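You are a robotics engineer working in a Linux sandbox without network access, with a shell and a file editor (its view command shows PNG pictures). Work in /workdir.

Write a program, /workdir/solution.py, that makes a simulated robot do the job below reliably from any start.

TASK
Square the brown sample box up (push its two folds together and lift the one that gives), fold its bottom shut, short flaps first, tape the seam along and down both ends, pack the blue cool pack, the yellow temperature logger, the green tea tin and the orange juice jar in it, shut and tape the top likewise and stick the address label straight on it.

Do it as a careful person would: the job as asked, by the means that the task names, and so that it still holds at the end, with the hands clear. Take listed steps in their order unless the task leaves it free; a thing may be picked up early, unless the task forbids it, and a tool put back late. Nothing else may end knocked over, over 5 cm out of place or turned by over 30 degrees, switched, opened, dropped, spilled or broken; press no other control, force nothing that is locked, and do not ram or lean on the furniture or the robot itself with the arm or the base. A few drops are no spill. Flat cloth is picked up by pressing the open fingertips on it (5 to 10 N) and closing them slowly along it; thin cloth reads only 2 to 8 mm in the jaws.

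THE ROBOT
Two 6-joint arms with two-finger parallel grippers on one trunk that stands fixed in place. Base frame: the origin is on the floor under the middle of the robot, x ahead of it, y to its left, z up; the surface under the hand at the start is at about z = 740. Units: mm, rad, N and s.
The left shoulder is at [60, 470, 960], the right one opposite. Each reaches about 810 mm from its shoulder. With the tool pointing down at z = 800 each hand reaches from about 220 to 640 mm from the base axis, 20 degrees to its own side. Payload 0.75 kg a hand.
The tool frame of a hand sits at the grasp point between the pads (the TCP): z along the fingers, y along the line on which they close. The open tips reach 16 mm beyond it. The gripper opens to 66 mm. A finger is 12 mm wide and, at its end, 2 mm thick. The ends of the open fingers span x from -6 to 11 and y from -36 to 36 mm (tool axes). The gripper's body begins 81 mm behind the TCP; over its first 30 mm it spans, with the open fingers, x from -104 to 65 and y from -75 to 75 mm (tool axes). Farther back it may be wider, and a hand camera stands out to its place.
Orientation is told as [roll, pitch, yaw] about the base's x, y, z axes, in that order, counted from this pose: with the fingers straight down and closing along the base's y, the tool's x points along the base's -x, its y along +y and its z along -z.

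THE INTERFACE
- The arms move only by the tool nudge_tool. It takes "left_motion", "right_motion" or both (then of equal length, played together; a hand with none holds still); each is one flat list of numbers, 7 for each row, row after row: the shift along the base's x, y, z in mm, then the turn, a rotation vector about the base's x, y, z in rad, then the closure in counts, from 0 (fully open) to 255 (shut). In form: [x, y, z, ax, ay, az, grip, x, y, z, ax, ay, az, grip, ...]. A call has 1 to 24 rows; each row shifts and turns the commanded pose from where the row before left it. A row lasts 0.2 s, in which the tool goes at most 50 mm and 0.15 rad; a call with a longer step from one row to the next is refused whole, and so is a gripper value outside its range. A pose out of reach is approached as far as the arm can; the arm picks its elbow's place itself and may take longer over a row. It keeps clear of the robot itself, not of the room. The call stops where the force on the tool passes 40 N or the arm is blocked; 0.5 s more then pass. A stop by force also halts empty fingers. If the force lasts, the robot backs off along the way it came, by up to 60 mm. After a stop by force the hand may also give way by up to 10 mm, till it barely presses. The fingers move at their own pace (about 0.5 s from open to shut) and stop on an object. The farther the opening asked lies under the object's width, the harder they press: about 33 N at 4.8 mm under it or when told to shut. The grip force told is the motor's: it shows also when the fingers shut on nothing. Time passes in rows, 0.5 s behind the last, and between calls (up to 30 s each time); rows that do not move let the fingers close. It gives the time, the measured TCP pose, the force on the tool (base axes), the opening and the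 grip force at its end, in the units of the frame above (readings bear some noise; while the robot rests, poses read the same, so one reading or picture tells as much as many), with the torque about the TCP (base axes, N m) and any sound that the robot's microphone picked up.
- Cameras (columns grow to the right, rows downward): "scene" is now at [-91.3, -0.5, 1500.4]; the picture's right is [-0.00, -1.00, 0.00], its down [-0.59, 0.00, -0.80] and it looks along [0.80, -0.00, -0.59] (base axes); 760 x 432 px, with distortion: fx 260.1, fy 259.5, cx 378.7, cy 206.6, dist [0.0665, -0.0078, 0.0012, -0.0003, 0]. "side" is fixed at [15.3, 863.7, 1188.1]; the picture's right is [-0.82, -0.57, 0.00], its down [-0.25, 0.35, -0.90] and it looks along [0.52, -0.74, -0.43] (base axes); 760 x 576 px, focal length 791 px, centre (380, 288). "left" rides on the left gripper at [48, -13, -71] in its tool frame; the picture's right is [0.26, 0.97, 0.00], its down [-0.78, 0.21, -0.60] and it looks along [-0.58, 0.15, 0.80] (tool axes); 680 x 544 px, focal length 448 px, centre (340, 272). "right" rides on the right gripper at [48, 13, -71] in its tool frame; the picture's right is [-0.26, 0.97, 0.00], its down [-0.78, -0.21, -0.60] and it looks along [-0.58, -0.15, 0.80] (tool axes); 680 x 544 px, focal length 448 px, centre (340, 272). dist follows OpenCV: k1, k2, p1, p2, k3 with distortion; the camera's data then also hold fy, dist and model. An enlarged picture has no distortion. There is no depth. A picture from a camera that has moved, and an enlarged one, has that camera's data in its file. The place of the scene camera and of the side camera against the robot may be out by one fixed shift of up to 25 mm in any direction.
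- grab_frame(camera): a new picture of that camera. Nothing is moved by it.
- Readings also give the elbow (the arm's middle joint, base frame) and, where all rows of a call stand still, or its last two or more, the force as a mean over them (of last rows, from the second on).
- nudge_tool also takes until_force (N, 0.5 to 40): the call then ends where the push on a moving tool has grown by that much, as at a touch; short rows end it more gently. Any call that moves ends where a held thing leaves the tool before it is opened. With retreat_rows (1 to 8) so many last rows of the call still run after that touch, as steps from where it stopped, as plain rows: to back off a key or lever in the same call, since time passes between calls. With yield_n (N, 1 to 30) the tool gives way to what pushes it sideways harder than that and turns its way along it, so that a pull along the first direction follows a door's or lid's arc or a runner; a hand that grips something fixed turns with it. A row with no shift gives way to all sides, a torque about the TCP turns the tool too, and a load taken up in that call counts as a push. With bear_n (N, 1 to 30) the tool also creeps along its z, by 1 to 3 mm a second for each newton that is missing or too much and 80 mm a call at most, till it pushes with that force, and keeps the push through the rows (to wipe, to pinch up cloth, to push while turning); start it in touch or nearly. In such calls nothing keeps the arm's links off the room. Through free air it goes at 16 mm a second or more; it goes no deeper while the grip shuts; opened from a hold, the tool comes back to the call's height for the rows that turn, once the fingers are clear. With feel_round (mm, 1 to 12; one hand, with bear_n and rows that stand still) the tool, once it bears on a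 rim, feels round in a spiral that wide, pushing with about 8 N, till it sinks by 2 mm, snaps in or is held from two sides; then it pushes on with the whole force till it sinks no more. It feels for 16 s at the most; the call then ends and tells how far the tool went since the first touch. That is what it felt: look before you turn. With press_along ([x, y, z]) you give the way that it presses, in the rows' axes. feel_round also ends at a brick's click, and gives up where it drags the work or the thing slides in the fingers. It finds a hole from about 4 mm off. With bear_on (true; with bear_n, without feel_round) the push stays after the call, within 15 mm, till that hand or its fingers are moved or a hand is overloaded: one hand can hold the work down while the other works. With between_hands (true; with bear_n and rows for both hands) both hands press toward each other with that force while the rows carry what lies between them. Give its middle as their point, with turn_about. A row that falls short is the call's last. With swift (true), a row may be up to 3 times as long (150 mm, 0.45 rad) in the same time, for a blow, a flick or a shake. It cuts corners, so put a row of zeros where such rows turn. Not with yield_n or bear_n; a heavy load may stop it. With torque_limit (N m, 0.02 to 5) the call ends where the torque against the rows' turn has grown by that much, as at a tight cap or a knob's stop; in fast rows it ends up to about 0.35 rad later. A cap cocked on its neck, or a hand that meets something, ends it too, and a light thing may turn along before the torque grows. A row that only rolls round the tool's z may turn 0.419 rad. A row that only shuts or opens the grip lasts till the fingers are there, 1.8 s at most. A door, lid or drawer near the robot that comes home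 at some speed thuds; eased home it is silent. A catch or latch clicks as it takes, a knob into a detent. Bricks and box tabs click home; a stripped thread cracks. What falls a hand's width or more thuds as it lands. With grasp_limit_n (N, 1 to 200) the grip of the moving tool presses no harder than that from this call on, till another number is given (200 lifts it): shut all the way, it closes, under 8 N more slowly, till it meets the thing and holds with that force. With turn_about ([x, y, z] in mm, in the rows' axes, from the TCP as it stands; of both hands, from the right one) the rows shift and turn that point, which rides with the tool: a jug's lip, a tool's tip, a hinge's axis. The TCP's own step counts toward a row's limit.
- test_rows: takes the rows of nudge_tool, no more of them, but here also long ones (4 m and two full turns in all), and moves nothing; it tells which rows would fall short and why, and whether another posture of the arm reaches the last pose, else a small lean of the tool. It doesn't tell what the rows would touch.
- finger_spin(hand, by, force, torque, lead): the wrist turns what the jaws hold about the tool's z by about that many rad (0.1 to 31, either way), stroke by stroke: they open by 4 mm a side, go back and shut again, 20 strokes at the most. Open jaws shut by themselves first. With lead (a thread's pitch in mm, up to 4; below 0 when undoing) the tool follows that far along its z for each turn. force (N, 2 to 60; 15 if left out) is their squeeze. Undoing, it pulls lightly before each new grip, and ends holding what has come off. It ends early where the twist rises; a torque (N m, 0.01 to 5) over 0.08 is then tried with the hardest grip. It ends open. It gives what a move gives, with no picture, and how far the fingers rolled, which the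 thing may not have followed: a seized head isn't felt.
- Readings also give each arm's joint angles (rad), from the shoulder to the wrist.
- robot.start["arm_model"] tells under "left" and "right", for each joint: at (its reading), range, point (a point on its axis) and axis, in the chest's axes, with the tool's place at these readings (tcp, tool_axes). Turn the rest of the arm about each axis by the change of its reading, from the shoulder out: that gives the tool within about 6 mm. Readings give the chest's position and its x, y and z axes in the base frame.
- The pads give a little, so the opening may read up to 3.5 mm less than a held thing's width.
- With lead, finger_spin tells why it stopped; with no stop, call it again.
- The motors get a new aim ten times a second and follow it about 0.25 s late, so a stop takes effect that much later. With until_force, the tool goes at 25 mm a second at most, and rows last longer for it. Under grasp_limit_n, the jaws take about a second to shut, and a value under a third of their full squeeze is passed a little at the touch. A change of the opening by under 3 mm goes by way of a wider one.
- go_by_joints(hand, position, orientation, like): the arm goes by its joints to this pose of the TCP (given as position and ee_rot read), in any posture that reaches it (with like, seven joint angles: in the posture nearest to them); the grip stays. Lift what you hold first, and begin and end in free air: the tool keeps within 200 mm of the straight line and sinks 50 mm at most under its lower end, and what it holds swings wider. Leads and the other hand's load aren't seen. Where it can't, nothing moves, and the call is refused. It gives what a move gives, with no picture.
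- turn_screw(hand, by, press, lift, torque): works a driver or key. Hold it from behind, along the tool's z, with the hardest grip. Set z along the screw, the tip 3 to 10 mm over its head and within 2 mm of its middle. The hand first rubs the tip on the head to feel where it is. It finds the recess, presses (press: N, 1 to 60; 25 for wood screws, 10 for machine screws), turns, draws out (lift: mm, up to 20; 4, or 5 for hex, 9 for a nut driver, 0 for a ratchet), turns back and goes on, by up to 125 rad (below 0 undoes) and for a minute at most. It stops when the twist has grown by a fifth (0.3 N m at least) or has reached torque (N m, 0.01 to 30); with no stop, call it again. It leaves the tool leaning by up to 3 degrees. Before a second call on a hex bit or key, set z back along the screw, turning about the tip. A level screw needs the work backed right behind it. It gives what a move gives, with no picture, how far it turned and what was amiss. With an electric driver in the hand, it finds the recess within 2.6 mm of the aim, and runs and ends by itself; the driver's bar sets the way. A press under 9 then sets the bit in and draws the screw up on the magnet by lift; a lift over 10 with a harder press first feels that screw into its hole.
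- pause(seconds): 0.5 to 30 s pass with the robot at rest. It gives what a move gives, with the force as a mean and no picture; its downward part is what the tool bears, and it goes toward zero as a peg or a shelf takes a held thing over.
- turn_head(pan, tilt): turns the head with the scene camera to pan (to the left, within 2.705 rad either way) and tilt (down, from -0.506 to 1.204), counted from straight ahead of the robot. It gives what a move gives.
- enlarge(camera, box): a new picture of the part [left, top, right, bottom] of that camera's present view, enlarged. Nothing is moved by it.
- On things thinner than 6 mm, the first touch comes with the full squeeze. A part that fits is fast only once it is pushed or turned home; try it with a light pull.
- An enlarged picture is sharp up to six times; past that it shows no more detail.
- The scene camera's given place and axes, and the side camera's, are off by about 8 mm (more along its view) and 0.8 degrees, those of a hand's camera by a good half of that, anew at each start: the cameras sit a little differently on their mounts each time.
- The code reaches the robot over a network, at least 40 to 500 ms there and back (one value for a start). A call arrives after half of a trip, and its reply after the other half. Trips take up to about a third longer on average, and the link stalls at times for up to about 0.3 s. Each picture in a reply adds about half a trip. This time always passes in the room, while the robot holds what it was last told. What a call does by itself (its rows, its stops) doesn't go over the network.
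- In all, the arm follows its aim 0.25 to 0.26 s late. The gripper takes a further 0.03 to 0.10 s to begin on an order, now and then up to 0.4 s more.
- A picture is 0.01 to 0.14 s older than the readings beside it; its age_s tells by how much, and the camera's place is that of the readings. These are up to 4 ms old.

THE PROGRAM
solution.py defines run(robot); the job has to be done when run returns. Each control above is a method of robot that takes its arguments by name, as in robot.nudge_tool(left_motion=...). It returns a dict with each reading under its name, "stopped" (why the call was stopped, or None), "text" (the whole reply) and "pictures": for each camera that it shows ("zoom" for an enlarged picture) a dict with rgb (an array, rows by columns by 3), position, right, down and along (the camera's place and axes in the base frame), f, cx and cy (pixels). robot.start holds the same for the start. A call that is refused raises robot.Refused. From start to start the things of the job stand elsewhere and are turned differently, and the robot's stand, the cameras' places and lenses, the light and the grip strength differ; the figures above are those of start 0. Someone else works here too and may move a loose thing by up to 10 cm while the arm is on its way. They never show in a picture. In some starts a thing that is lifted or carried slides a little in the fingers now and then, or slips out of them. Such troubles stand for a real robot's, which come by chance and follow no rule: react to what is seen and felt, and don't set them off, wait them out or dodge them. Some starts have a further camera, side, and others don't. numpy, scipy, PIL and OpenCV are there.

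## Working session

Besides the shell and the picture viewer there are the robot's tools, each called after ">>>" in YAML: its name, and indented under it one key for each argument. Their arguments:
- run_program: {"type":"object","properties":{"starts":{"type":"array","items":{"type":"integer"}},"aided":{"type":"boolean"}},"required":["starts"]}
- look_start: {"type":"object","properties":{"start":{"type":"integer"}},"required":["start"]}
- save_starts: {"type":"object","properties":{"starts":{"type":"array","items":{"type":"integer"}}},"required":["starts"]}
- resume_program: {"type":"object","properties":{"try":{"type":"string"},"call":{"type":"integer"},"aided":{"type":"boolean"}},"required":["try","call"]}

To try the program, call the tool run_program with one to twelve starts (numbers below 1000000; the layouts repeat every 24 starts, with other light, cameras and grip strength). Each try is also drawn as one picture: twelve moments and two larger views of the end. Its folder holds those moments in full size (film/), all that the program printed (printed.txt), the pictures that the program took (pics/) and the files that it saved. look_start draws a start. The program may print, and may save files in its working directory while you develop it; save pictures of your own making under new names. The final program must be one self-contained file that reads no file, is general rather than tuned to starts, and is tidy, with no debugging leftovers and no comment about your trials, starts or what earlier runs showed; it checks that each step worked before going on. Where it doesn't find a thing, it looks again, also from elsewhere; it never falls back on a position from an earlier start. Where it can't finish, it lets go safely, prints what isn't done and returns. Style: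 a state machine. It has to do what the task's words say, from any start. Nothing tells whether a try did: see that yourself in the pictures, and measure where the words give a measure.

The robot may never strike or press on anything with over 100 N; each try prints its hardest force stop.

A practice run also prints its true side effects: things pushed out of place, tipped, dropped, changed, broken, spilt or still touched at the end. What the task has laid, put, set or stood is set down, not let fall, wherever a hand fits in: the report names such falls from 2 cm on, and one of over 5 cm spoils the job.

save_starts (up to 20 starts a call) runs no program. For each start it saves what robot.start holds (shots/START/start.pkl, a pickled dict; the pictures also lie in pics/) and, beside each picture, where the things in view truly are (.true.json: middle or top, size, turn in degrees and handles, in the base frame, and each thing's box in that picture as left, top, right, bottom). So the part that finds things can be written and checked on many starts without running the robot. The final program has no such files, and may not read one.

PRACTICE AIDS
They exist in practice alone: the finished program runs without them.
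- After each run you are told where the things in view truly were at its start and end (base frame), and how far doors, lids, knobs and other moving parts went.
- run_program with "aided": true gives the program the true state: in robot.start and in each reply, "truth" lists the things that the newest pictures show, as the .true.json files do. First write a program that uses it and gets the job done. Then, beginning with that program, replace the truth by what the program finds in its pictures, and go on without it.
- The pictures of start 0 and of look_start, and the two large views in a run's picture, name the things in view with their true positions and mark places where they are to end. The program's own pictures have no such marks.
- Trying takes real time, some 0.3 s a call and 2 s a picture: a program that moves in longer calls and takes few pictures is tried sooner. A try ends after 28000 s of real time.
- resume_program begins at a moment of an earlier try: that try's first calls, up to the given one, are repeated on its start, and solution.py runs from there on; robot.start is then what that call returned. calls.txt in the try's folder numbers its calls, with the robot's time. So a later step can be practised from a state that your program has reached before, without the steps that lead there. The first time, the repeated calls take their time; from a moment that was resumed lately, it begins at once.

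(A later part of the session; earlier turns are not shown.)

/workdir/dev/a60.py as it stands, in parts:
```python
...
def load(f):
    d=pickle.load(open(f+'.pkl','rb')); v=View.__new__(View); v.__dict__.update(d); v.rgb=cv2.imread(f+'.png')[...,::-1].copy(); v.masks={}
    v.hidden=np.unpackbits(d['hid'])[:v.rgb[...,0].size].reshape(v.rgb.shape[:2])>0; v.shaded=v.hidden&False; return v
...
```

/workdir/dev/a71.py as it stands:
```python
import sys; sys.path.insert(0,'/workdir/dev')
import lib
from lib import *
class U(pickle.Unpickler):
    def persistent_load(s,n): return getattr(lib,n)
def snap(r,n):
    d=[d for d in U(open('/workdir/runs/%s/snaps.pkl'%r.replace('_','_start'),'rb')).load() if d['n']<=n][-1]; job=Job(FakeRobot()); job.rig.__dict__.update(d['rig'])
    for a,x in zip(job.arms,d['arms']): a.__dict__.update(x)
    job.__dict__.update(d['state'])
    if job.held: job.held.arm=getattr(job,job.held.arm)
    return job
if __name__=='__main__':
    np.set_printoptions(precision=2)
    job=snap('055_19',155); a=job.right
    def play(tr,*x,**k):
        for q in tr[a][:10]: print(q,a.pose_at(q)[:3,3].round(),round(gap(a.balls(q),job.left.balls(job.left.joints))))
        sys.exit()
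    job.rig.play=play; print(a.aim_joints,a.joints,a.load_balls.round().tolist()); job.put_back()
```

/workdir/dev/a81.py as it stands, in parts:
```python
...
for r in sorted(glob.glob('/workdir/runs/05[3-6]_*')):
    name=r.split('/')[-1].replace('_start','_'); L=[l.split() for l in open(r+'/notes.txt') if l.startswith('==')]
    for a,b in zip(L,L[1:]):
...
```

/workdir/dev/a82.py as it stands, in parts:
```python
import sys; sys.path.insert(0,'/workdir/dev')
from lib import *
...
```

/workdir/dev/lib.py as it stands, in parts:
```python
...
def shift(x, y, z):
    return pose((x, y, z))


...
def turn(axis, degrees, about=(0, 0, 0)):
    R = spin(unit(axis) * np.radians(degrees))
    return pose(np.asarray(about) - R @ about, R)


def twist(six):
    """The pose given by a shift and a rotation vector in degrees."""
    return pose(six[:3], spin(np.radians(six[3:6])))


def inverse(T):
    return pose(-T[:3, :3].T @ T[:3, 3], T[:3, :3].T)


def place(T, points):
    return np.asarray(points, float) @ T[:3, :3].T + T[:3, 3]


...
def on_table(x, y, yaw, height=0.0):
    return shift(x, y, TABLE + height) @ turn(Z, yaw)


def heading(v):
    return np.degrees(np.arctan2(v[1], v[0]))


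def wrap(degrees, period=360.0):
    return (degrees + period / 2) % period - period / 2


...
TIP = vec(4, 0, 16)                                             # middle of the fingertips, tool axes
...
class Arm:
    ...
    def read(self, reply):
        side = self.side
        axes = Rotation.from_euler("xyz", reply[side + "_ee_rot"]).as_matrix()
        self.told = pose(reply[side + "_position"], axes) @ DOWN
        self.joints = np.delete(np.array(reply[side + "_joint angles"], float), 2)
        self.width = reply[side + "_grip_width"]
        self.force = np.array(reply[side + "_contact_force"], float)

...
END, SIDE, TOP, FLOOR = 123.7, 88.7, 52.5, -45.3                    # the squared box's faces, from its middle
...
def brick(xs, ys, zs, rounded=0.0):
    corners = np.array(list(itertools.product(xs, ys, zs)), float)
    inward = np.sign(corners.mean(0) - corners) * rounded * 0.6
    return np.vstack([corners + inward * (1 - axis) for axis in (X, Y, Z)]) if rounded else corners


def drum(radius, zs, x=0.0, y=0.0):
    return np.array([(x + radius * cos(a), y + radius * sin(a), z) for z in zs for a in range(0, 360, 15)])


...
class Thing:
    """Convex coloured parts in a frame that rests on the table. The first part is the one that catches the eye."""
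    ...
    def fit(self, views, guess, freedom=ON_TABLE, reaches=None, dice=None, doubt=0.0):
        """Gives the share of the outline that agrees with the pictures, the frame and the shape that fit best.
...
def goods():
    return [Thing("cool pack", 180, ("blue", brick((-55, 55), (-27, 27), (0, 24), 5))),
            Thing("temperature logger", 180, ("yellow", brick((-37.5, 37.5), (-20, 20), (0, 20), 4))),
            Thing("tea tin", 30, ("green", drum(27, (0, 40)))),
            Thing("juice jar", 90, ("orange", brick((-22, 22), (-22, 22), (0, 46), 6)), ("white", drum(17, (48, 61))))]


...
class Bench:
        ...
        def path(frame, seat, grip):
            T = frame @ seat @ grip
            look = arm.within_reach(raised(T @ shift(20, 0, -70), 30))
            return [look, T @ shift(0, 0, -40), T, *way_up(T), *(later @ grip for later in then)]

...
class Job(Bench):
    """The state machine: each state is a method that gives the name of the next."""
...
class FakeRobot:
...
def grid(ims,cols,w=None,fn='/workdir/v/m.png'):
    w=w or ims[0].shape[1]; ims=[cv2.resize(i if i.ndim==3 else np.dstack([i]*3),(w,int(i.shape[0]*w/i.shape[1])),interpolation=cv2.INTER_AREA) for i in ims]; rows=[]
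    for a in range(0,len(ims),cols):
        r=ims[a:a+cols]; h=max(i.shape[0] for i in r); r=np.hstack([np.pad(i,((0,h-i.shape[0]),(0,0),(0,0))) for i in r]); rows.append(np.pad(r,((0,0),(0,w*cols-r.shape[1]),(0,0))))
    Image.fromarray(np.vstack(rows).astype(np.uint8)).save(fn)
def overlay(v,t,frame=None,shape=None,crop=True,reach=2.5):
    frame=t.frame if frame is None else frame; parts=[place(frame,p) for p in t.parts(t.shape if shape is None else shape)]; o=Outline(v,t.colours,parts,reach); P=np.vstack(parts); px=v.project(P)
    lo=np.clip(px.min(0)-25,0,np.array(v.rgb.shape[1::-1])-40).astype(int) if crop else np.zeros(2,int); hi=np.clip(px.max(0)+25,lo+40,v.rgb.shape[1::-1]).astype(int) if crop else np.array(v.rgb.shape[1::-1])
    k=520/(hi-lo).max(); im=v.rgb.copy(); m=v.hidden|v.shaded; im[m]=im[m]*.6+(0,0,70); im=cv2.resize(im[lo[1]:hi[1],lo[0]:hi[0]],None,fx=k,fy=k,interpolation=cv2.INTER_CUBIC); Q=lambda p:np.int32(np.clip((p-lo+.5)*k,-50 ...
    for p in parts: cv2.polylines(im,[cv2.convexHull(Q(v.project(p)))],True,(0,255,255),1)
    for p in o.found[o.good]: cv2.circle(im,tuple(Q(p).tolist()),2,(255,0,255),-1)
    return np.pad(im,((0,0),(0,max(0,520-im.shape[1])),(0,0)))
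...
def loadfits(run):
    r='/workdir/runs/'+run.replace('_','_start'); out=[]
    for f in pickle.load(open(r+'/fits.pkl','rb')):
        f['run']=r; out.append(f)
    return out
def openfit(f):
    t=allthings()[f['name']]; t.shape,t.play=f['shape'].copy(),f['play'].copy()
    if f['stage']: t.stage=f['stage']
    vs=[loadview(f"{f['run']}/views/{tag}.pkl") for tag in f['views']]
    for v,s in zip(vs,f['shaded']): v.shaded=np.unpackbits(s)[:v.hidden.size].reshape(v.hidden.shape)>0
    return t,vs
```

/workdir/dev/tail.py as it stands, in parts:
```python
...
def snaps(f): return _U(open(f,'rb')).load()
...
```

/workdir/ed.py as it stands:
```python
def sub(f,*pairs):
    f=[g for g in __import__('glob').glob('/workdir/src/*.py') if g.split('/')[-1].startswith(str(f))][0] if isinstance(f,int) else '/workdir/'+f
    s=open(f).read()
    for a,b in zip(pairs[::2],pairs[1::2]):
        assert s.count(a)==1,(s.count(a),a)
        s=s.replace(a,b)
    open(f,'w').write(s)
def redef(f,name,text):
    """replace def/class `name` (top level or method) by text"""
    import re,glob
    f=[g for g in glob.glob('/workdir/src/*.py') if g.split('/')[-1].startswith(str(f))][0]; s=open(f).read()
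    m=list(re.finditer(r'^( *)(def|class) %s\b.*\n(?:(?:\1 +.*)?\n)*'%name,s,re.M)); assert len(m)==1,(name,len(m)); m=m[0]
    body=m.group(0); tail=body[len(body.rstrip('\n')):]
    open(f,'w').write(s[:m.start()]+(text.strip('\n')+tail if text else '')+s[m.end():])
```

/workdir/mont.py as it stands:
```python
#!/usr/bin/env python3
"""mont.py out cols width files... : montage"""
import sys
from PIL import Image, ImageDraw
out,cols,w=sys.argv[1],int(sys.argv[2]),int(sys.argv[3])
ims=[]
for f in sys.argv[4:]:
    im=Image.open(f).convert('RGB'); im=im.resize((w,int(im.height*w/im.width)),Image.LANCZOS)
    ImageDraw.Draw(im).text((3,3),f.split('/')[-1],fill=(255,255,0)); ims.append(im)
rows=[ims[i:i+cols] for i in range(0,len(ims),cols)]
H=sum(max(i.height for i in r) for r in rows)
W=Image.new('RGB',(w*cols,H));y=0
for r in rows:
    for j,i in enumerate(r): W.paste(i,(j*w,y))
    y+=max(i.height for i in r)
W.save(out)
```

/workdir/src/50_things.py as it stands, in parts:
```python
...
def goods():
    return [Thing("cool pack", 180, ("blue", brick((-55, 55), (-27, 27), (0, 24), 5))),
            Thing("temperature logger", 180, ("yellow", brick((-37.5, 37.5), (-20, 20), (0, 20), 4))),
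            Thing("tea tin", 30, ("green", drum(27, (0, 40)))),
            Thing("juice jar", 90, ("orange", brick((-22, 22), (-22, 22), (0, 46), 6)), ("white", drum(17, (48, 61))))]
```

View /workdir/v/m.png

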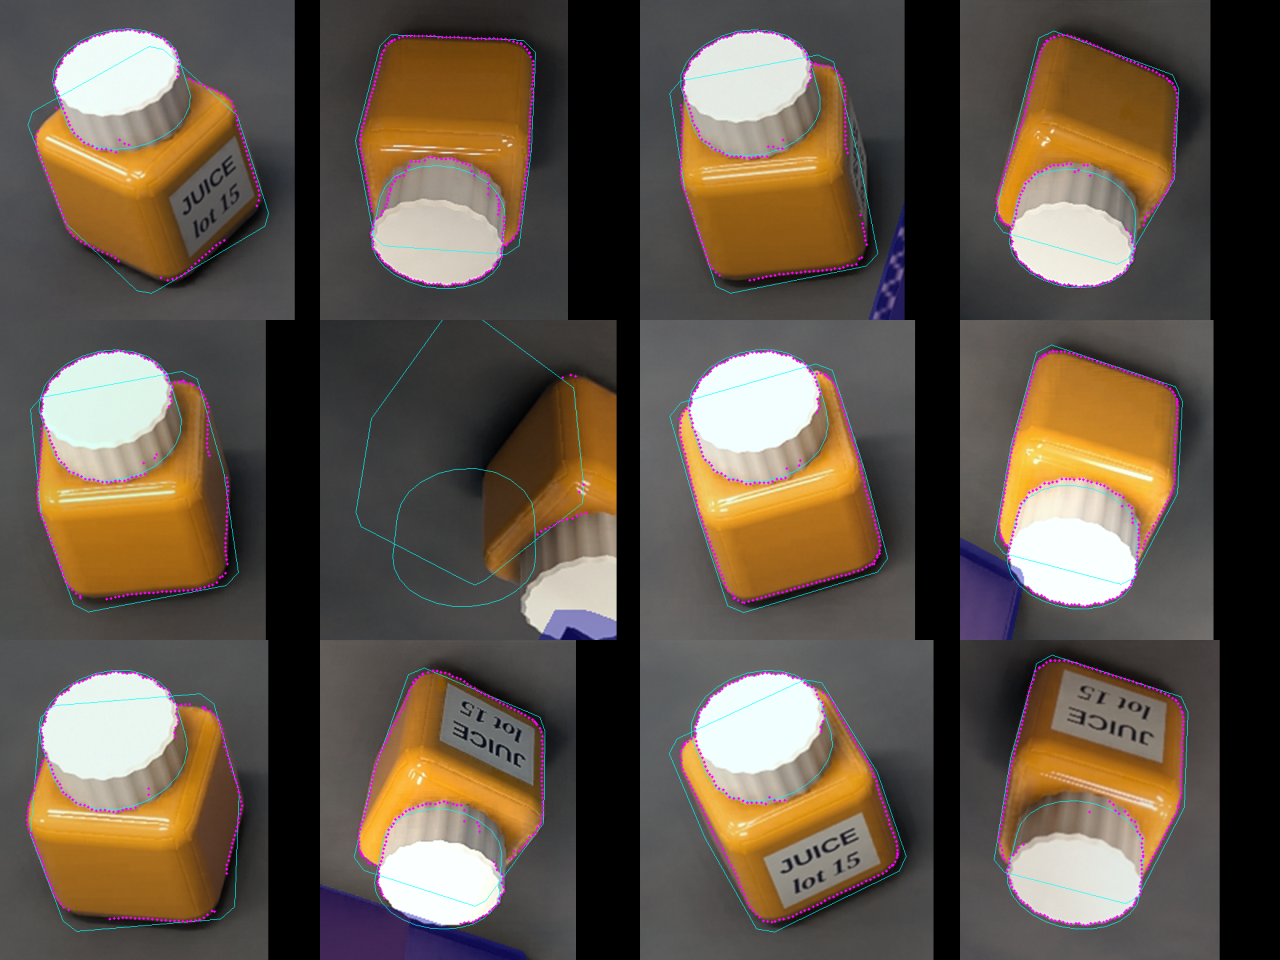

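```bash
cd /workdir && cat > dev/a85.py <<'E'
import sys; sys.path.insert(0,'/workdir/dev')
from lib import *
import re
D=[]
for R in sorted(glob.glob('/workdir/runs/05[156]_*')):
    r=R.split('/')[-1].replace('_start','_'); seen={}
    for f in loadfits(r):
        if f['name']=='juice jar' and f['state']=='pack': seen[f['n']]=f
    for l in open(R+'/notes.txt'):
        m=re.match(r' *(\d+) see juice jar q \S+ +\[ *(\S+) +(\S+?) *\] (\S+) +true off \[ *(\S+) +(\S+) .*yaw (\S+)',l)
        if m and int(m[1]) in seen:
            x,y,h,dx,dy,dh=map(float,m.groups()[1:]); f=seen[int(m[1])]; t,vs=openfit(f)
            D.append((vs[0],on_table(x,y,h)@shift(dx,dy,0)@turn(Z,dh),'head' in f['views'][0]))
print(len(D))
def ev(h,z0,z1,rd,cr,c0):
    t=Thing("juice jar", 90, ("orange", brick((-h,h),(-h,h),(z0,z1),rd)), ("white", drum(cr,(c0,61)))); o=[]; dice=np.random.default_rng(1)
    for v,T,head in D:
        q,F,_=t.fit([v],T@twist(dice.uniform(-1,1,6)*(5,5,0,0,0,15))); e=inverse(T)@F; o.append((q,np.hypot(*e[:2,3]),abs(wrap(heading(e[:,0]),90)),head))
    o=np.array(o); print((h,z0,z1,rd,cr,c0),*['q %.2f/%.2f d %.1f/%.1f a %.1f/%.1f |'%(a[:,0].mean(),a[:,0].min(),a[:,1].mean(),a[:,1].max(),a[:,2].mean(),a[:,2].max()) for a in(o[o[:,3]>0],o[o[:,3]==0])])
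for p in [(22,0,46,6,17,48),(22,0,45,8,17,46),(21.5,1,45,7,17,46),(21,1,45,6,17,46),(21,1,45,6,16.5,46),(21,0,44,6,16.5,46),(21.5,0,44,8,16.5,45),(20.5,1,44,6,16.5,46)]: ev(*p)
E
time python3 dev/a85.py
```

```text
35
(22, 0, 46, 6, 17, 48) q 0.71/0.59 d 1.8/3.5 a 8.3/15.5 | q 0.82/0.54 d 2.6/12.6 a 2.0/6.6 |
(22, 0, 45, 8, 17, 46) q 0.84/0.71 d 1.3/2.7 a 4.2/7.8 | q 0.85/0.53 d 2.4/14.4 a 1.5/4.7 |
(21.5, 1, 45, 7, 17, 46) q 0.85/0.74 d 1.5/3.0 a 2.3/4.2 | q 0.85/0.51 d 2.3/14.3 a 1.0/3.5 |
(21, 1, 45, 6, 17, 46) q 0.85/0.75 d 1.5/3.0 a 1.2/2.3 | q 0.85/0.47 d 2.4/14.3 a 0.8/2.4 |
(21, 1, 45, 6, 16.5, 46) q 0.85/0.76 d 1.5/3.0 a 1.3/2.4 | q 0.85/0.49 d 2.3/13.7 a 0.7/2.4 |
(21, 0, 44, 6, 16.5, 46) q 0.86/0.76 d 1.2/2.6 a 1.4/2.6 | q 0.86/0.52 d 2.3/13.7 a 0.6/1.8 |
(21.5, 0, 44, 8, 16.5, 45) q 0.85/0.76 d 1.2/2.6 a 1.8/3.4 | q 0.85/0.47 d 2.4/14.7 a 0.8/2.6 |
(20.5, 1, 44, 6, 16.5, 46) q 0.86/0.77 d 1.6/3.2 a 0.9/3.5 | q 0.86/0.47 d 2.5/13.7 a 1.5/4.4 |
real	0m8.076s
user	0m7.706s
sys	0m0.468s
```

```bash
cd /workdir && python3 - <<'E'
s=open('dev/a85.py').read()
s=s.replace("'juice jar'","NAME").replace("see juice jar q","see '+NAME+r' q").replace("import re\n","import re\nNAME=sys.argv[1]\n")
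s=s[:s.index('def ev')]+'''
def ev(label,t):
    o=[]; dice=np.random.default_rng(1); W=[]
    for v,T,head in D:
        q,F,_=t.fit([v],T@twist(dice.uniform(-1,1,6)*(5,5,0,0,0,15))); e=inverse(T)@F; o.append((q,np.hypot(*e[:2,3]),abs(wrap(heading(e[:,0]),90)),head)); W.append((o[-1][1],v,F))
    o=np.array(o); print(label,*['q %.2f/%.2f d %.1f/%.1f a %.1f/%.1f |'%(a[:,0].mean(),a[:,0].min(),a[:,1].mean(),a[:,1].max(),a[:,2].mean(),a[:,2].max()) for a in(o[o[:,3]>0],o[o[:,3]==0])])
    W.sort(key=lambda w:-w[0]); print([(round(w[0],1),w[1].file[14:]) for w in W[:4]]); return [overlay(v,t,F) for _,v,F in W[:4]]
if NAME=='tea tin':
    for r,z0,z1 in [(26,0,40),(26,1,39),(26.5,0,38),(27,0,40)]: I=ev((r,z0,z1),Thing(NAME,30,('green',drum(r,(z0,z1)))))
    grid(I,4,300,'/workdir/v/a.png')
else: grid(ev('',[t for t in goods() if t.name==NAME][0]),4,300,'/workdir/v/b.png')
'''
open('dev/a86.py','w').write(s)
from ed import *
sub(50,'brick((-22, 22), (-22, 22), (0, 46), 6)), ("white", drum(17, (48, 61)))','brick((-21, 21), (-21, 21), (0, 44), 6)), ("white", drum(16.5, (46, 61)))')
E
./b dev/job.py; python3 dev/a86.py "cool pack";python3 dev/a86.py "temperature logger"; python3 dev/a86.py "tea tin"; python3 dev/a86.py "juice jar"; python3 mont.py v/m.png 1 1200 v/a.png v/b.png
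```

```text
41
 q 1.00/0.99 d 1.3/2.4 a 0.4/1.0 | q 1.00/0.99 d 1.8/3.8 a 0.5/1.2 |
[(np.float64(3.8), '051_start6/views/0233_left'), (np.float64(3.7), '055_start6/views/0314_left'), (np.float64(3.3), '051_start5/views/0252_left'), (np.float64(3.1), '056_start10/views/0326_left')]
39
 q 0.96/0.59 d 1.3/3.3 a 0.5/1.3 | q 1.00/0.99 d 1.7/4.6 a 0.4/1.0 |
[(np.float64(4.6), '051_start5/views/0275_left'), (np.float64(4.3), '055_start6/views/0343_left'), (np.float64(4.3), '051_start6/views/0261_left'), (np.float64(3.3), '055_start9/views/0344_head')]
36
(26, 0, 40) q 0.95/0.89 d 1.7/3.3 a 7.1/16.5 | q 0.92/0.88 d 1.6/2.9 a 5.9/13.6 |
[(np.float64(3.3), '056_start2/views/0294_head'), (np.float64(3.2), '055_start2/views/0490_head'), (np.float64(3.1), '056_start2/views/0334_head'), (np.float64(2.9), '055_start2/views/0492_left')]
(26, 1, 39) q 0.95/0.91 d 1.7/3.3 a 8.1/15.1 | q 0.93/0.89 d 1.6/2.8 a 8.6/21.6 |
[(np.float64(3.3), '056_start2/views/0294_head'), (np.float64(3.2), '055_start2/views/0490_head'), (np.float64(3.0), '056_start2/views/0334_head'), (np.float64(2.8), '055_start2/views/0492_left')]
(26.5, 0, 38) q 0.94/0.89 d 1.5/2.5 a 7.0/12.6 | q 0.92/0.88 d 2.1/3.8 a 6.3/17.5 |
[(np.float64(3.8), '055_start2/views/0492_left'), (np.float64(3.6), '056_start12/views/0307_left'), (np.float64(3.5), '056_start2/views/0296_left'), (np.float64(3.0), '056_start13/views/0347_left')]
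(27, 0, 40) q 0.94/0.88 d 1.7/3.4 a 16.9/39.4 | q 0.92/0.88 d 2.0/3.6 a 7.7/20.8 |
[(np.float64(3.6), '055_start2/views/0492_left'), (np.float64(3.4), '055_start2/views/0490_head'), (np.float64(3.3), '056_start2/views/0294_head'), (np.float64(3.3), '056_start2/views/0296_left')]
35
 q 0.86/0.76 d 1.2/2.6 a 1.4/2.6 | q 0.86/0.52 d 2.3/13.7 a 0.6/1.8 |
[(np.float64(13.7), '056_start3/views/0344_left'), (np.float64(3.6), '051_start6/views/0330_left'), (np.float64(3.5), '055_start6/views/0410_left'), (np.float64(3.3), '056_start13/views/0369_left')]
```

View /workdir/v/m.png

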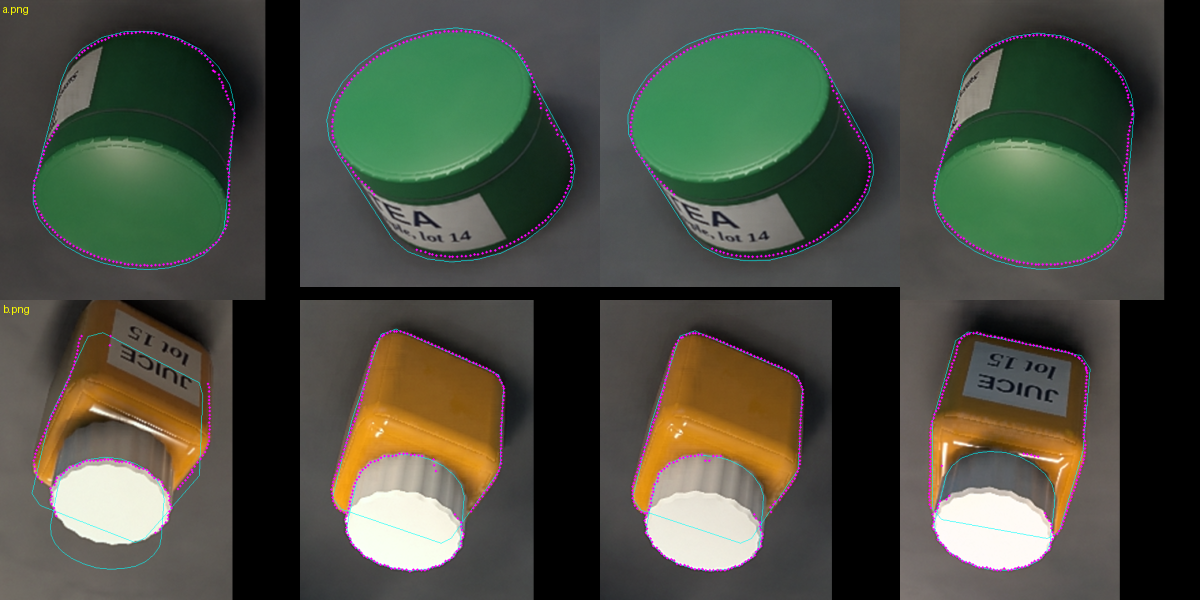

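```bash
cd /workdir && sed -i 's/("green", drum(27, (0, 40)))/("green", drum(26, (0, 40)))/' src/50_things.py; for r in 3 13 19; do grep -h -B2 -A6 "did not get hold" runs/056_start$r/notes.txt | grep -v "^==" | cut -c1-140; echo; done; grep -h -B3 -A6 "T .* stand_up" runs/056_start10/notes.txt runs/055_start7/notes.txt | cut -c1-200
```

```text
  251 see cool pack q 1.00  [581.4 457.9] -3.9  true off [-0.   0.3 12. ] yaw 0.0 tilt 0
  253 see cool pack q 1.00  [580.2 459.3] -4.0  true off [ 1.3 -0.9 12. ] yaw 0.0 tilt 0
  T 257 pack I did not get hold of the cool pack
  T 263 check_packed the cool pack is not in the box
  268 see cool pack q 0.29 LOST [580.2 459.3] -4.0  true off [-38.8 -44.9  12. ] yaw -5.0 tilt 0
  270 see cool pack q 1.00  [538.2 417. ] -8.9  true off [ 0.3  0.2 12. ] yaw -0.1 tilt 0
  272 see cool pack q 1.00  [536.9 418.2] -9.0  true off [ 1.7 -0.8 12. ] yaw 0.0 tilt 0

  275 see cool pack q 1.00  [614.2 312.3] 34.8  true off [-1.1 -0.7 12. ] yaw 0.4 tilt 0
  277 see cool pack q 1.00  [613.  313.1] 35.2  true off [-0.5 -2.1 12. ] yaw -0.0 tilt 0
  T 281 pack I did not get hold of the cool pack
  T 287 check_packed the cool pack is not in the box
  292 see cool pack q 0.00 LOST [613.  313.1] 35.2  true off [ 42.  -76.3  12. ] yaw 1.0 tilt 0
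  294 see cool pack q 1.00  [692.2 276.9] 35.7  true off [-1.8 -1.  12. ] yaw 0.5 tilt 0
    297 press l 4N off [ 2.2 -2.4  0.4] F [-7.1  2.  10.5]

  289 see temperature logger q 0.99  [428.8 554.2] -42.1  true off [-0.3  0.5 10. ] yaw -0.1 tilt 0
  291 see temperature logger q 1.00  [428.7 554.3] -42.5  true off [-0.1  0.5 10. ] yaw 0.3 tilt 0
  T 296 pack I did not get hold of the temperature logger
  T 302 check_packed the temperature logger is not in the box
  307 see temperature logger q 0.99  [391.8 591.6] -43.7  true off [ 0.7 -0.3 10. ] yaw 1.5 tilt 0
  309 see temperature logger q 1.00  [390.5 591.7] -42.4  true off [ 1.8  0.4 10. ] yaw 0.2 tilt 0
  316 see box q 0.85  [371.6  50.6] -2.9 [ 90.1 -30.3  -5.1   0.2   0.2] br[87.6 -0.6 -0.5] ba[-86.5  -1.8  -0.5] le[  0.8 121.5  -0.5] bbf=

  132 see box q 0.89  [ 351.6 -122. ] 2.4 [92.9  0.   0.   0.   0. ] br[-86.6  -6.3  -0.1] ba[86.4  4.7  0.3] le[ -0.6 120.8  -1.1] ri[   0.4 -122.4    1.3] bw=87 lw=93 rw=93
    135 press l 8N off [ 4.3  2.6 -0.3] F [-7.5 24.2  8. ] r 8N off [ 4.6 -3.5 -1. ] F [  0.6 -20.1   1.4]
  ! 140 ['stopped in row 3 (left hand): the force on the tool passed its limit at 44 N (the readings are from after the stop); the commanded pose is now the measured one']
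  T 140 stand_up stopped in row 3 (left hand): the force on the tool passed its limit at 44 N (the readings are from after the stop); the commanded pose is now the measured one
== check_stance lying call 146 t 262 cpu 22
== stand_up lying call 149 t 266 cpu 23
  151 see box q 0.80  [378.6 -32.3] 3.6 [93.5  0.   0.   0.   0. ] br[-86.5  -5.2  -0.4] ba[86.5  4.8 -0.2] le[ -0.5 122.1  -1.1] ri[   0.5 -121.5    0.5] bw=87 lw=93 rw=93
    154 press l 8N off [0.9 1.8 0.2] F [-8.1 20.7  7.5] r 8N off [ 4.1 -3.9  2.2] F [ -1.8 -17.7   4.9]
    160 press l 0N off [ 2.4 -0.5  1.3] F [-4.8  1.9  4.4] r 0N off [ 0.3 -1.9  0.4] F [-3.7 -2.4  2.4]
== check_stance bottom call 162 t 288 cpu 24
--
  76 see box q 0.66  [369.2 -69.7] 3.4 [91.8  0.   0.   0.   0. ] br[-86.7  -2.4  -1.9] ba[86.3  2.7 -1.2] le[  0.3 121.9  -1.7] ri[   0.3 -121.6   -1.5] bw=88 lw=92 rw=92
    79 press l 8N off [2.2 3.  1.2] F [-7.9 19.5  5. ] r 8N off [ 1.5 -2.5 -1.2] F [ -5.2 -17.2   5.1]
  ! 84 ['stopped in row 3 (left hand): the force on the tool passed its limit at 42 N (the readings are from after the stop); the commanded pose is now the measured one']
  T 84 stand_up stopped in row 3 (left hand): the force on the tool passed its limit at 42 N (the readings are from after the stop); the commanded pose is now the measured one
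== check_stance lying call 88 t 188 cpu 12
== stand_up lying call 91 t 192 cpu 14
  93 see box q 0.73  [357.7 -29.4] 4.0 [91.8  0.   0.   0.   0. ] br[-86.7  -1.7  -1.6] ba[86.3  3.3 -2. ] le[  0.3 122.7  -1.7] ri[   0.3 -121.    -2. ] bw=88 lw=92 rw=92
    96 press l 9N off [2.5 2.7 0.3] F [-6.1 20.5  5.1] r 9N off [ 2.7 -3.  -0.5] F [ -5.5 -20.    4.6]
    102 press l 0N off [2.8 1.3 0.2] F [-2.8  4.5  3.4] r 0N off [0.1 1.2 1.3] F [-2.8 -4.5  1.7]
== check_stance bottom call 104 t 218 cpu 15
```

```bash
cd /workdir && sed -n 130,398p src/20_arm.py; ./lg 056_10 134 141 | cut -c1-200;  ./lg 055_7 79 85 | cut -c1-200
```

```text
        q = self.joints_for(T)
        return q, self.joints_for(T, q + np.pi)

    def ease(self, path):
        """How well the arm can follow a path (below zero: not at all), and the posture to begin it in."""
        poses, rated = finely(path), []
        for q in self.postures(path[0]):
            track = self.track(poses, q)
            score = min(room(track), np.abs(track[:, 4]).min() / 1.5, 0.3)
            rated.append((score * (1 - 0.04 * np.abs(q - self.aim_joints).sum()) if score > 0 else score, q))
        return max(rated, key=lambda pair: pair[0])

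    def within_reach(self, T):
        """The same pose, drawn toward the shoulder if it lies too far out."""
        out = place(T, -HAND * Z) - self.shoulder
        return pose(-unit(out) * max(np.linalg.norm(out) - 580, 0)) @ T

    def balls(self, q):
        """Balls (x, y, z, radius) that cover the hand, its load and the forearm."""
        elbow, wrist, _, _ = self.links(q)
        hand = np.vstack([HAND_BALLS, self.load_balls])
        return np.column_stack([np.vstack([place(self.pose_at(q), hand[:, :3]), place(self.mirror, np.linspace(wrist, elbow, 6))]),
                                np.r_[hand[:, 3], [32] * 6]])

    def fingers(self):
        """The corners of each finger, in the tool's axes."""
        sections = (((-1.5, 9), (0, 2), 16), ((-12, 32), (0, 22), -45))
        return [[(x, s * (self.width / 2 + y), z) for xs, ys, z in sections for x in xs for y in ys] for s in (1, -1)]

    def corrected(self, told, joints):
        return self.pose_at(joints) @ inverse(self.ideal_pose(joints)) @ told

    @property
    def now(self):
        return self.corrected(self.told, self.joints)

    @property
    def goal(self):
        return self.pose_at(self.aim_joints)

    def trail(self):
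        """How far the fingertips are from where they were sent."""
        return place(self.now, TIP) - place(self.goal, TIP)

    def sag(self, q):
        """How far the joints give under the arm's weight, its load and what it pushes with."""
        elbow, wrist, axes, tool = self.links(q)
        pivots = np.array([SHOULDER, SHOULDER, elbow, wrist, wrist, wrist])
        hand = pose(wrist + HAND * tool[:, 2], tool) @ self.mirror

        def torque(force, at, joints=6):
            return (np.cross(at - pivots, force) * axes).sum(1) * (np.arange(6) < joints) / 1000

        own = (torque(-7.8 * Z, 0.35 * SHOULDER + 0.65 * elbow, 2) + torque(-6.9 * Z, (elbow + wrist) / 2, 3)
               + torque(-6.4 * Z, wrist + tool @ vec(-12, 0, 70)))
        weight, centre = self.load
        return DROOP * own + SOFTNESS * (torque(-weight * Z, place(hand, centre))
                                         + torque(-place(self.mirror, self.pushing), place(hand, self.push_point)))

    def command_for(self, q, lead):
        """The command that brings the joints to q in spite of their friction and their load."""
        T = self.ideal_pose(q)
        T = stepped(T, step(self.ideal_pose(q + self.sag(q) - lead), T))
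        return pose(T[:3, 3] + self.bias[:3], T[:3, :3] @ spin(self.bias[3:]))

    def learn_bias(self, gain):
        """Takes up what the arm, at rest in free air, is off its aim."""
        miss = step(self.told, self.ideal_pose(self.aim_joints))
        self.bias += gain * np.r_[miss[:3], self.told[:3, :3].T @ miss[3:]]
        self.lead_by(gain * (self.aim_joints - self.ideal_joints(self.told, self.aim_joints)))

    def lead_by(self, change):
        """Joints that are to move are sent ahead by what their friction holds back."""
        self.lead = np.clip(self.lead + 6 * change, -DEAD_BAND, DEAD_BAND)

    def row_to(self, q):
        self.lead_by(q - self.aim_joints)
        self.aim_joints = q
        self.pushing = self.pushing + (self.push - self.pushing) / max(1.0, np.linalg.norm(self.push - self.pushing) / 4)
        row = step(self.command, self.command_for(q, self.lead))
        row /= max(1.0, np.linalg.norm(row[:3]) / 49.5, np.linalg.norm(row[3:]) / 0.149)
        self.command = stepped(self.command, row)
        return [*map(float, row), float(np.clip(255 * (1 - self.opening / OPENING), 0, 255))]

    def restart(self):
        """After a stop the command lies where the arm stands."""
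        self.aim_joints, self.lead = self.joints, np.zeros(6)
        self.push = self.pushing = np.zeros(3)
        self.command = self.command_for(self.joints, self.lead)


class Rig:
    """The robot: moves the arms along true poses and takes pictures with true camera poses."""

    def __init__(self, robot):
        self.robot = robot
        self.left, self.right = Arm("left", robot.start), Arm("right", robot.start)
        self.arms = (self.left, self.right)
        self.head = robot.start["pictures"]["scene"]
        self.head_error = np.eye(4)
        self.obstacles = []
        self.gains = {}

    def call(self, name, **arguments):
        try:
            reply = getattr(self.robot, name)(**arguments)
        except self.robot.Refused as refusal:
            raise Trouble("the robot refused: %s" % refusal) from None
        if "left_position" in reply:
            for arm in self.arms:
                arm.read(reply)
        return reply

    def play(self, tracks, free, **options):
        """Plays a list of joint angles for each arm, one to a row."""
        count = max(map(len, tracks.values()))
        size = -(-count // -(-count // 24))
        for first in range(0, count, size):
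            rows = {arm.side + "_motion": [number for i in range(first, min(first + size, count))
                                           for number in arm.row_to(track[min(i, len(track) - 1)])]
                    for arm, track in tracks.items()}
            reply = self.call("nudge_tool", **rows, **options)
            if reply["stopped"] or "out of reach" in reply["text"]:
                for arm in self.arms if reply["stopped"] else tracks:
                    arm.restart()
                reason = reply["stopped"] or "a pose was out of reach"
                raise Slip(reason) if "left the tool" in reason else Trouble(reason)
            if free:
                for arm in tracks:
                    arm.learn_bias(0.6)
        for arm in tracks:
            arm.aim_joints = arm.joints_for(arm.goal, arm.joints)

    def move(self, paths, speed=120.0, rate=35.0, free=False, rest=1, **options):
        """Moves in straight lines through poses; `paths` maps each arm to a pose or a list of poses.

        With `free` nothing is touched on the way, so that what an arm is off can be corrected.
        """
        paths = {arm: [arm.goal] + (path if isinstance(path, list) else [path]) for arm, path in paths.items()}
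        legs = max(map(len, paths.values())) - 1
        paths = {arm: path + path[-1:] * (legs + 1 - len(path)) for arm, path in paths.items()}
        steps = {arm: [step(a, b) for a, b in zip(path, path[1:])] for arm, path in paths.items()}
        seconds = [max(max(np.linalg.norm(s[i][:3]) / speed, np.degrees(np.linalg.norm(s[i][3:])) / rate, 1e-3)
                       for s in steps.values()) for i in range(legs)]
        seconds = [np.ceil(s / 0.2) * 0.2 if s > 0.15 else s for s in seconds]
        ends = np.r_[0, np.cumsum(seconds)]
        marks = np.interp(np.linspace(0, ends[-1], int(np.ceil(ends[-1] / 0.2 - 1e-6)) + 1)[1:], ends, range(legs + 1))
        tracks = {}
        for arm, path in paths.items():
            poses = [stepped(path[i], steps[arm][i] * (mark - i))
                     for mark, i in zip(marks, np.minimum(marks.astype(int), legs - 1))]
            tracks[arm] = arm.reach(poses + poses[-1:] * rest, arm.aim_joints)
        self.play(tracks, free, **options)

    def route(self, arm, goal, others):
        """Postures, one to a row, that lead to the posture `goal` clear of the scene and of the balls `others`."""
        def clearance(q):
            balls = arm.balls(q)
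            return min(gap(balls, others), *((block.distance(balls[:, :3]) - balls[:, 3]).min()
                                             for block in SURROUNDINGS + self.obstacles))

        def fine(corners):
            corners = corners[:1] + [q for a, b in zip(corners, corners[1:]) for q in (*wrist_turn(a, b), b)]
            return np.vstack([np.linspace(a, b, 2 + int(np.abs((b - a) * SWEEP).max() / 20)) for a, b in zip(corners, corners[1:])])

        def worst(postures):
            gone = np.r_[0, np.cumsum(np.abs(np.diff(postures, axis=0) * SWEEP).max(1))]
            wanted = np.minimum(20, np.minimum(ends[0] + 0.1 * gone, ends[1] + 0.1 * (gone[-1] - gone)) - 4)
            return min(clearance(q) - least for q, least in zip(postures, wanted))

        def paced(postures):
            poses = [arm.ideal_pose(q) for q in postures]
            rows = np.cumsum([0] + [max(np.linalg.norm(s[:3]) / 42, np.linalg.norm(s[3:]) / 0.135, np.abs(d).max() / 0.2, 1e-3)
                                    for s, d in zip(map(step, poses, poses[1:]), np.diff(postures, axis=0))])
            marks = np.linspace(0, rows[-1], int(np.ceil(rows[-1])) + 1)[1:]
            return np.column_stack([np.interp(marks, rows, joint) for joint in postures.T])

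        start, dice = arm.aim_joints, np.random.default_rng(0)
        ends = clearance(start), clearance(goal)
        detours = [[]]
        for size in np.linspace(0.15, 1, 30):
            away = np.r_[dice.uniform((-0.7, -0.9, -0.5), (0.2, -0.2, 0.5)), dice.uniform(-0.4, 0.4, 3) * (1, 0, 1)] * size
            detours += [[(start + goal) / 2 + away], [start + away, goal + away]]
        for vias in detours:
            corners = [start, *(np.clip(q, JOINT_LOW, JOINT_HIGH) for q in vias), goal]
            if worst(fine(corners)) >= 0:
                return [q for a, b in zip(corners, corners[1:]) for q in (*paced(fine([a, b])), b, b)][:-1]
        raise Trouble("the %s arm finds no free way" % arm.side)

    def swing(self, goals):
        """Goes by the joints through free air. A goal is a pose, or a path: the arm gets ready to follow it."""
        tracks = {}
        for arm, goal in goals.items():
            path, q = (goal, arm.ease(goal)[1]) if isinstance(goal, list) else ([goal], arm.joints_for(goal))
            q = arm.reach(finely(path), q)[0]
            other = self.left if arm is self.right else self.right
            track = self.route(arm, q, other.balls(tracks[other][-1] if tracks else other.aim_joints))
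            flips = q[4] * arm.aim_joints[4] < 0
            if tracks and (flips or gap(np.vstack([*map(arm.balls, track)]), np.vstack([*map(other.balls, tracks[other])])) < 30):
                self.play(tracks, True)
                tracks = {}
            tracks[arm] = self.straighten_through(arm, track) if flips else track
        self.play(tracks, True)

    def straighten_through(self, arm, track):
        """Follows a track past the place where the wrist is straight, which rows cannot pass; gives the rest."""
        before, after = max(map(wrist_turn, [arm.aim_joints] + track, track), key=len)
        self.play({arm: [q for q in track if q[4] / before[4] > 1] + [before]}, False)
        arm.aim_joints, arm.lead, arm.bias = after, np.zeros(6), np.zeros(6)
        arm.command = arm.command_for(arm.aim_joints, arm.lead)
        reply = self.call("go_by_joints", hand=arm.side, position=arm.command[:3, 3].tolist(),
                          orientation=Rotation.from_matrix((arm.command @ DOWN)[:3, :3]).as_euler("xyz").tolist(),
                          like=np.insert(arm.aim_joints, 2, 0.0).tolist())
        if reply["stopped"] or np.abs(arm.joints - arm.aim_joints).max() > 0.8:
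            arm.restart()
            raise Trouble("the %s wrist did not turn over" % arm.side)
        return [q for q in track[:-1] if q[4] / after[4] > 1] + track[-1:]

    def settle(self, *arms, within=1.5):
        """Corrects arms that stand in free air till they are at their goals."""
        for _ in range(4):
            misses = {arm: step(arm.now, arm.goal) for arm in arms}
            off = [arm for arm, miss in misses.items()
                   if np.linalg.norm(miss[:3]) > within or np.linalg.norm(miss[3:]) > within / 150]
            if not off:
                return
            self.play({arm: [arm.aim_joints] * 2 for arm in off}, True)

    def jaws(self, openings, rows=4, **options):
        for arm, opening in openings.items():
            arm.opening = opening
        self.play({arm: [arm.aim_joints] * rows for arm in openings}, False, **options)

    def press(self, forces):
        """Makes arms push with these forces (N) where they stand, till told otherwise."""
        for arm, force in forces.items():
            arm.push = np.asarray(force, float)
        rows = 2 + int(max(np.linalg.norm(arm.push - arm.pushing) for arm in forces) / 4)
        self.play({arm: [arm.aim_joints] * rows for arm in forces}, False)

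    def develop(self, camera, picture):
        if camera not in self.gains:
            self.gains[camera] = white_balance(picture["rgb"])
        return View(picture, self.gains[camera])

    def hand_view(self, arm):
        view = self.develop(arm.side, self.call("grab_frame", camera=arm.side)["pictures"][arm.side])
        view.joints, view.told = arm.joints, view.pose @ inverse(arm.told_mount)
        view.pose = arm.corrected(view.told, view.joints) @ arm.mount
        view.hidden = finger_mask(arm, view, 10) > 0
        return view

    def face_table(self):
        self.call("turn_head", pan=0.0, tilt=0.9)
        self.head = self.call("grab_frame", camera="scene")["pictures"]["scene"]

    def head_view(self, points):
        """An enlarged picture from the head that shows all these points."""
        whole = View(self.head)
        pixels = whole.project(points)
        size = vec(*whole.rgb.shape[1::-1])
        half = size / 2 * min(1.0, (np.ptp(pixels, axis=0) / size).max() * 1.06)
        middle = np.clip((pixels.min(0) + pixels.max(0)) / 2, half, size - half)
        box = [int(round(v)) for v in (*(middle - half), *(middle + half))]
        view = self.develop("scene", self.call("enlarge", camera="scene", box=box)["pictures"]["zoom"])
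        view.told = view.pose
        view.pose = self.head_error @ view.told
        view.hidden = robot_mask(self.arms, view) > 0
        return view
134 238 l tip [349.1   8.8 828.2] off [ 2.8  3.  -0.4] r[-0.1  0.3  0.3] F[-7.9 17.   7. ] w25 q4 -0.65 | r tip [ 359.9 -244.7  827.5] off [ 3.3 -3.4 -1.1] r[ 0.2 -0.1 -0.8] F[ -2.4 -12.3   3.5] w24 q
135 239 l tip [350.5   8.4 828.3] off [ 4.3  2.6 -0.3] r[0.  0.1 0.6] F[-7.5 24.2  8. ] w25 q4 -0.64 | r tip [ 361.1 -244.8  827.6] off [ 4.6 -3.5 -1. ] r[-0.1 -0.1 -1. ] F[  0.6 -20.1   1.4] w24 q4 1
136 241 l tip [344.9  -0.1 919.9] off [-1.3 -5.9  1.3] r[-0.6 -0.1 -0.5] F[-0.3  1.2 -4.3] w25 q4 -0.59 | r tip [ 356.7 -235.4  922.2] off [0.1 5.9 3.6] r[ 0.4 -0.3  0.1] F[ 0.3 -1.1 -4.9] w24 q4 1.17
137 243 l tip [355.1  38.8 927. ] off [-1.  -6.4  8.2] r[-1.  -0.6 -0.4] F[-2.9  1.8  3.5] w24 q4 -0.98 | r tip [ 361.2 -198.   918.9] off [-2.   4.1  2. ] r[-0.1 -0.2  0.5] F[-5.4 -4.   1.5] w24 q4 1
138 245 l tip [366.8  81.5 928. ] off [ 0.6 -3.  10. ] r[-1.2 -0.8  0. ] F[0.7 5.5 8. ] w23 q4 -1.25 | r tip [ 371.1 -162.7  917.9] off [1.7 0.2 1.8] r[-0.1 -0.9 -0.5] F[ -4.1 -11.6   4. ] w23 q4 1.46
139 246 l tip [380.4 123.4 926.5] off [ 4.4 -0.3 10.2] r[-1.  -1.1  0.4] F[ 0.3  9.8 10.6] w23 q4 -1.37 | r tip [ 377.  -126.   918.6] off [ 1.  -2.3  2.3] r[-0.  -0.4 -0.4] F[  0.1 -16.    5.3] w23 q
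140 247 l tip [387.9 126.6 927.2] off [-0.1  0.1  0. ] r[0.  0.1 0.1] F[2.7 0.8 2.1] w22 q4 -1.42 | r tip [ 379.5 -130.   891.9] off [ 0.7 -0.1  0.3] r[ 0.1  0.  -0.2] F[ 4.3 -0.2 -5. ] w24 q4 1.45
141 251 l tip [386.7 126.7 924.6] off [-1.2  0.1 -2.6] r[1.  0.1 0.1] F[ 2.1 -1.4 -1.7] w20 q4 -1.41 | r tip [ 378.5 -128.8 1048. ] off [-0.2  1.1  8. ] r[ 0.2 -0.9 -0.2] F[ 0.6  0.2 -4.2] w34 q4 1.35
79 167 l tip [363.8  59.4 829.9] off [2.2 3.  1.2] r[0.1 0.1 0.2] F[-7.9 19.5  5. ] w24 q4 0.79 | r tip [ 377.9 -193.1  827.4] off [ 1.5 -2.5 -1.2] r[-0.3  0.3 -0.5] F[ -5.2 -17.2   5.1] w25 q4 1.02
80 169 l tip [360.1  49.9 923.8] off [-1.5 -6.5  5.1] r[-0.4 -0.2 -0.8] F[-0.4  1.2 -3.8] w25 q4 0.74 | r tip [ 373.4 -185.2  918.6] off [-3.1  5.3 -0. ] r[0.1 0.2 0.6] F[-0.8  0.7 -3.9] w24 q4 1.07
81 171 l tip [363.3  76.1 927.6] off [-3.  -6.1  8.3] r[-0.9 -0.6 -0.4] F[-7.3  4.8  6. ] w24 q4 1.11 | r tip [ 374.5 -159.3  923.2] off [-2.   5.6  6.7] r[ 0.7 -0.5  0.6] F[-6.6 -5.3  7.4] w24 q4 1.3
82 172 l tip [368.  102.  930.7] off [-3.4 -6.  12.3] r[-1.1 -0.8 -1. ] F[-1.3  1.9 10.2] w23 q4 1.36 | r tip [ 378.5 -135.2  926.8] off [ 2.4  4.1 11.1] r[ 1.1 -1.2 -0.1] F[ 2.6 -2.5  8. ] w24 q4 1.4
83 174 l tip [375.6 129.6 926.8] off [-0.4 -4.1 10.5] r[-1.1 -0.8 -0.4] F[0.1 1.4 9.3] w22 q4 1.46 | r tip [ 373.8 -108.4  922.4] off [-2.2  5.3  6.1] r[ 0.4 -0.5  0.4] F[3.7 1.2 4.9] w24 q4 1.40
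84 176 l tip [382.8 134.4 924.3] off [0.1 0.1 0.3] r[-0.  0.  0.] F[1.8 2.6 3.4] w19 q4 1.51 | r tip [ 380.2 -105.4  923.1] off [-0.2  0.   0.6] r[ 0.1  0.1 -0. ] F[3.5 2.6 3.5] w23 q4 1.46
85 179 l tip [382.7 133.8 923.3] off [-0.1 -0.4 -0.7] r[ 0.4 -0.1  0.2] F[ 1.1 -0.5 -1.1] w17 q4 1.51 | r tip [ 377.2 -106.1 1034.8] off [-3.2 -0.7 -6.2] r[-1.4  1.  -0.1] F[-0.8  0.  -3.9] w33 q4 1.3
```

```bash
cd /workdir && cat > dev/a87.py <<'E'
import sys; sys.path.insert(0,'/workdir/dev')
from a71 import *
import re
for R in sorted(glob.glob('/workdir/runs/%s_*'%sys.argv[1])):
    S={d['n']:d for d in U(open(R+'/snaps.pkl','rb')).load()}; job=Job(FakeRobot()); a=None; out=[]
    for l in open(R+'/notes.txt'):
        w=l.split()
        if l.startswith('=='): st=w[1]
        if re.match(r' +\d+ press l [89]N.* r [89]N',l): a=int(w[0])
        elif a and ('press l 0N' in l or w[0]=='T'):
            b=int(w[0] if w[0]!='T' else w[1]); sp=[]
            for n in range(a,b):
                if n in S:
                    for arm,x in zip(job.arms,S[n]['arms']): arm.__dict__.update(x)
                    sp.append(round(np.linalg.norm(place(job.left.now,TIP)-place(job.right.now,TIP))-2*END))
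            out.append(st[:6]+str(sp).replace(' ','')); a=None
    print(R[14:],*out)
E
python3 dev/a87.py "05[56]"
```

```text
055_start14 stand_[7,6,4,3,1,1] fold_l[10,10,9,10,10,10]
055_start19 stand_[5,5,3,1,0,0] fold_l[8,8,7,8,8,9]
055_start2 stand_[7,6,5,3,1,1] fold_l[11,10,9,10,10,10] turn_o[10,10,8,9,8,9] turn_o[6,6,3,1,0,1,3,8,8] pack[13,13,13,13,13,13] fold_l[13,13,12,13,13,13]
055_start3 stand_[4,4,2,0,-1,-1] fold_l[8,8,7,7,7,8]
055_start6 stand_[6,4,3,2,0,1] fold_l[10,10,9,8,8,9] turn_o[9,10,8,8,8,9] turn_o[6,5,3,0,0,0,3,7,7] pack[11,11,11,11,11,11] fold_l[12,12,11,11,10,11]
055_start7 stand_[5,-12,-12,-10,-9] stand_[6,5,3,1,0,0] fold_l[9,9,8,9,9,11] turn_o[10,9,8,8,8,9] turn_o[5,5,2,-1,-1,-1,2,6,7] fold_l[11,11,11,12,13,13]
055_start9 stand_[4,4,2,1,-1,-1] fold_l[8,8,7,7,8,8] turn_o[8,8,7,7,7,7] turn_o[4,4,0,-2,-2,-2,1,5,5] fold_l[10,11,10,10,10,11]
056_start10 stand_[6,-13,-14,-7,-11,-9] stand_[6,-10,-11,-5,-11,-12] stand_[6,-11,-12,-13,-13,-12] stand_[6,-12,-10,-3,2] stand_[6,5,4,3,1,1] fold_l[10,11,9,9,9,10] turn_o[9,9,8,8,9,9] turn_o[6,6,3,1,1,1,3,8,8] fold_l[13,13,12,12,12,12]
056_start11 stand_[5,5,3,1,0,0] fold_l[8,8,8,8,8,9]
056_start12 stand_[5,5,3,2,1,0] fold_l[9,9,9,9,9,9] turn_o[9,9,8,8,8,9] turn_o[5,5,2,0,0,0,3,7,7] fold_l[11,11,11,11,11,11]
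056_start13 stand_[6,5,4,2,1,1] fold_l[10,9,8,8,8,9] fold_l[8,7,6,6,6,7] fold_l[8,7,6,6,6,7] turn_o[8,8,7,8,8,8] turn_o[6,5,2,0,0,0,3,7,7] fold_l[12,12,11,10,10,10]
056_start14 stand_[6,6,5,3,1,1] fold_l[10,10,9,10,9,10] turn_o[10,10,10,10,9,10] turn_o[6,6,2,0,0,1,3,7,8] fold_l[11,11,12,12,12,12] take_l[11,11,11,11,11,11]
056_start19 stand_[5,5,3,1,0,0] fold_l[8,9,8,8,9,9] turn_o[10,9,8,7,7,8] turn_o[5,4,1,-1,-1,-1,2,6,6] fold_l[11,10,10,10,11,10] take_l[9,9,9,9,9,9]
056_start2 stand_[7,7,5,3,1,1] fold_l[10,10,9,9,9,10] turn_o[10,10,9,8,8,9] turn_o[7,6,3,1,0,1,4,8,8] pack[12,12,13,13,13,13] fold_l[13,13,12,12,12,12]
056_start3 stand_[4,4,2,0,-1,-1] fold_l[8,8,7,7,7,8] turn_o[8,8,7,7,7,8] turn_o[4,4,1,-1,-2,-1,1,5,6] fold_l[10,10,10,10,9,10] take_l[8,8,8,8,8,8]
```

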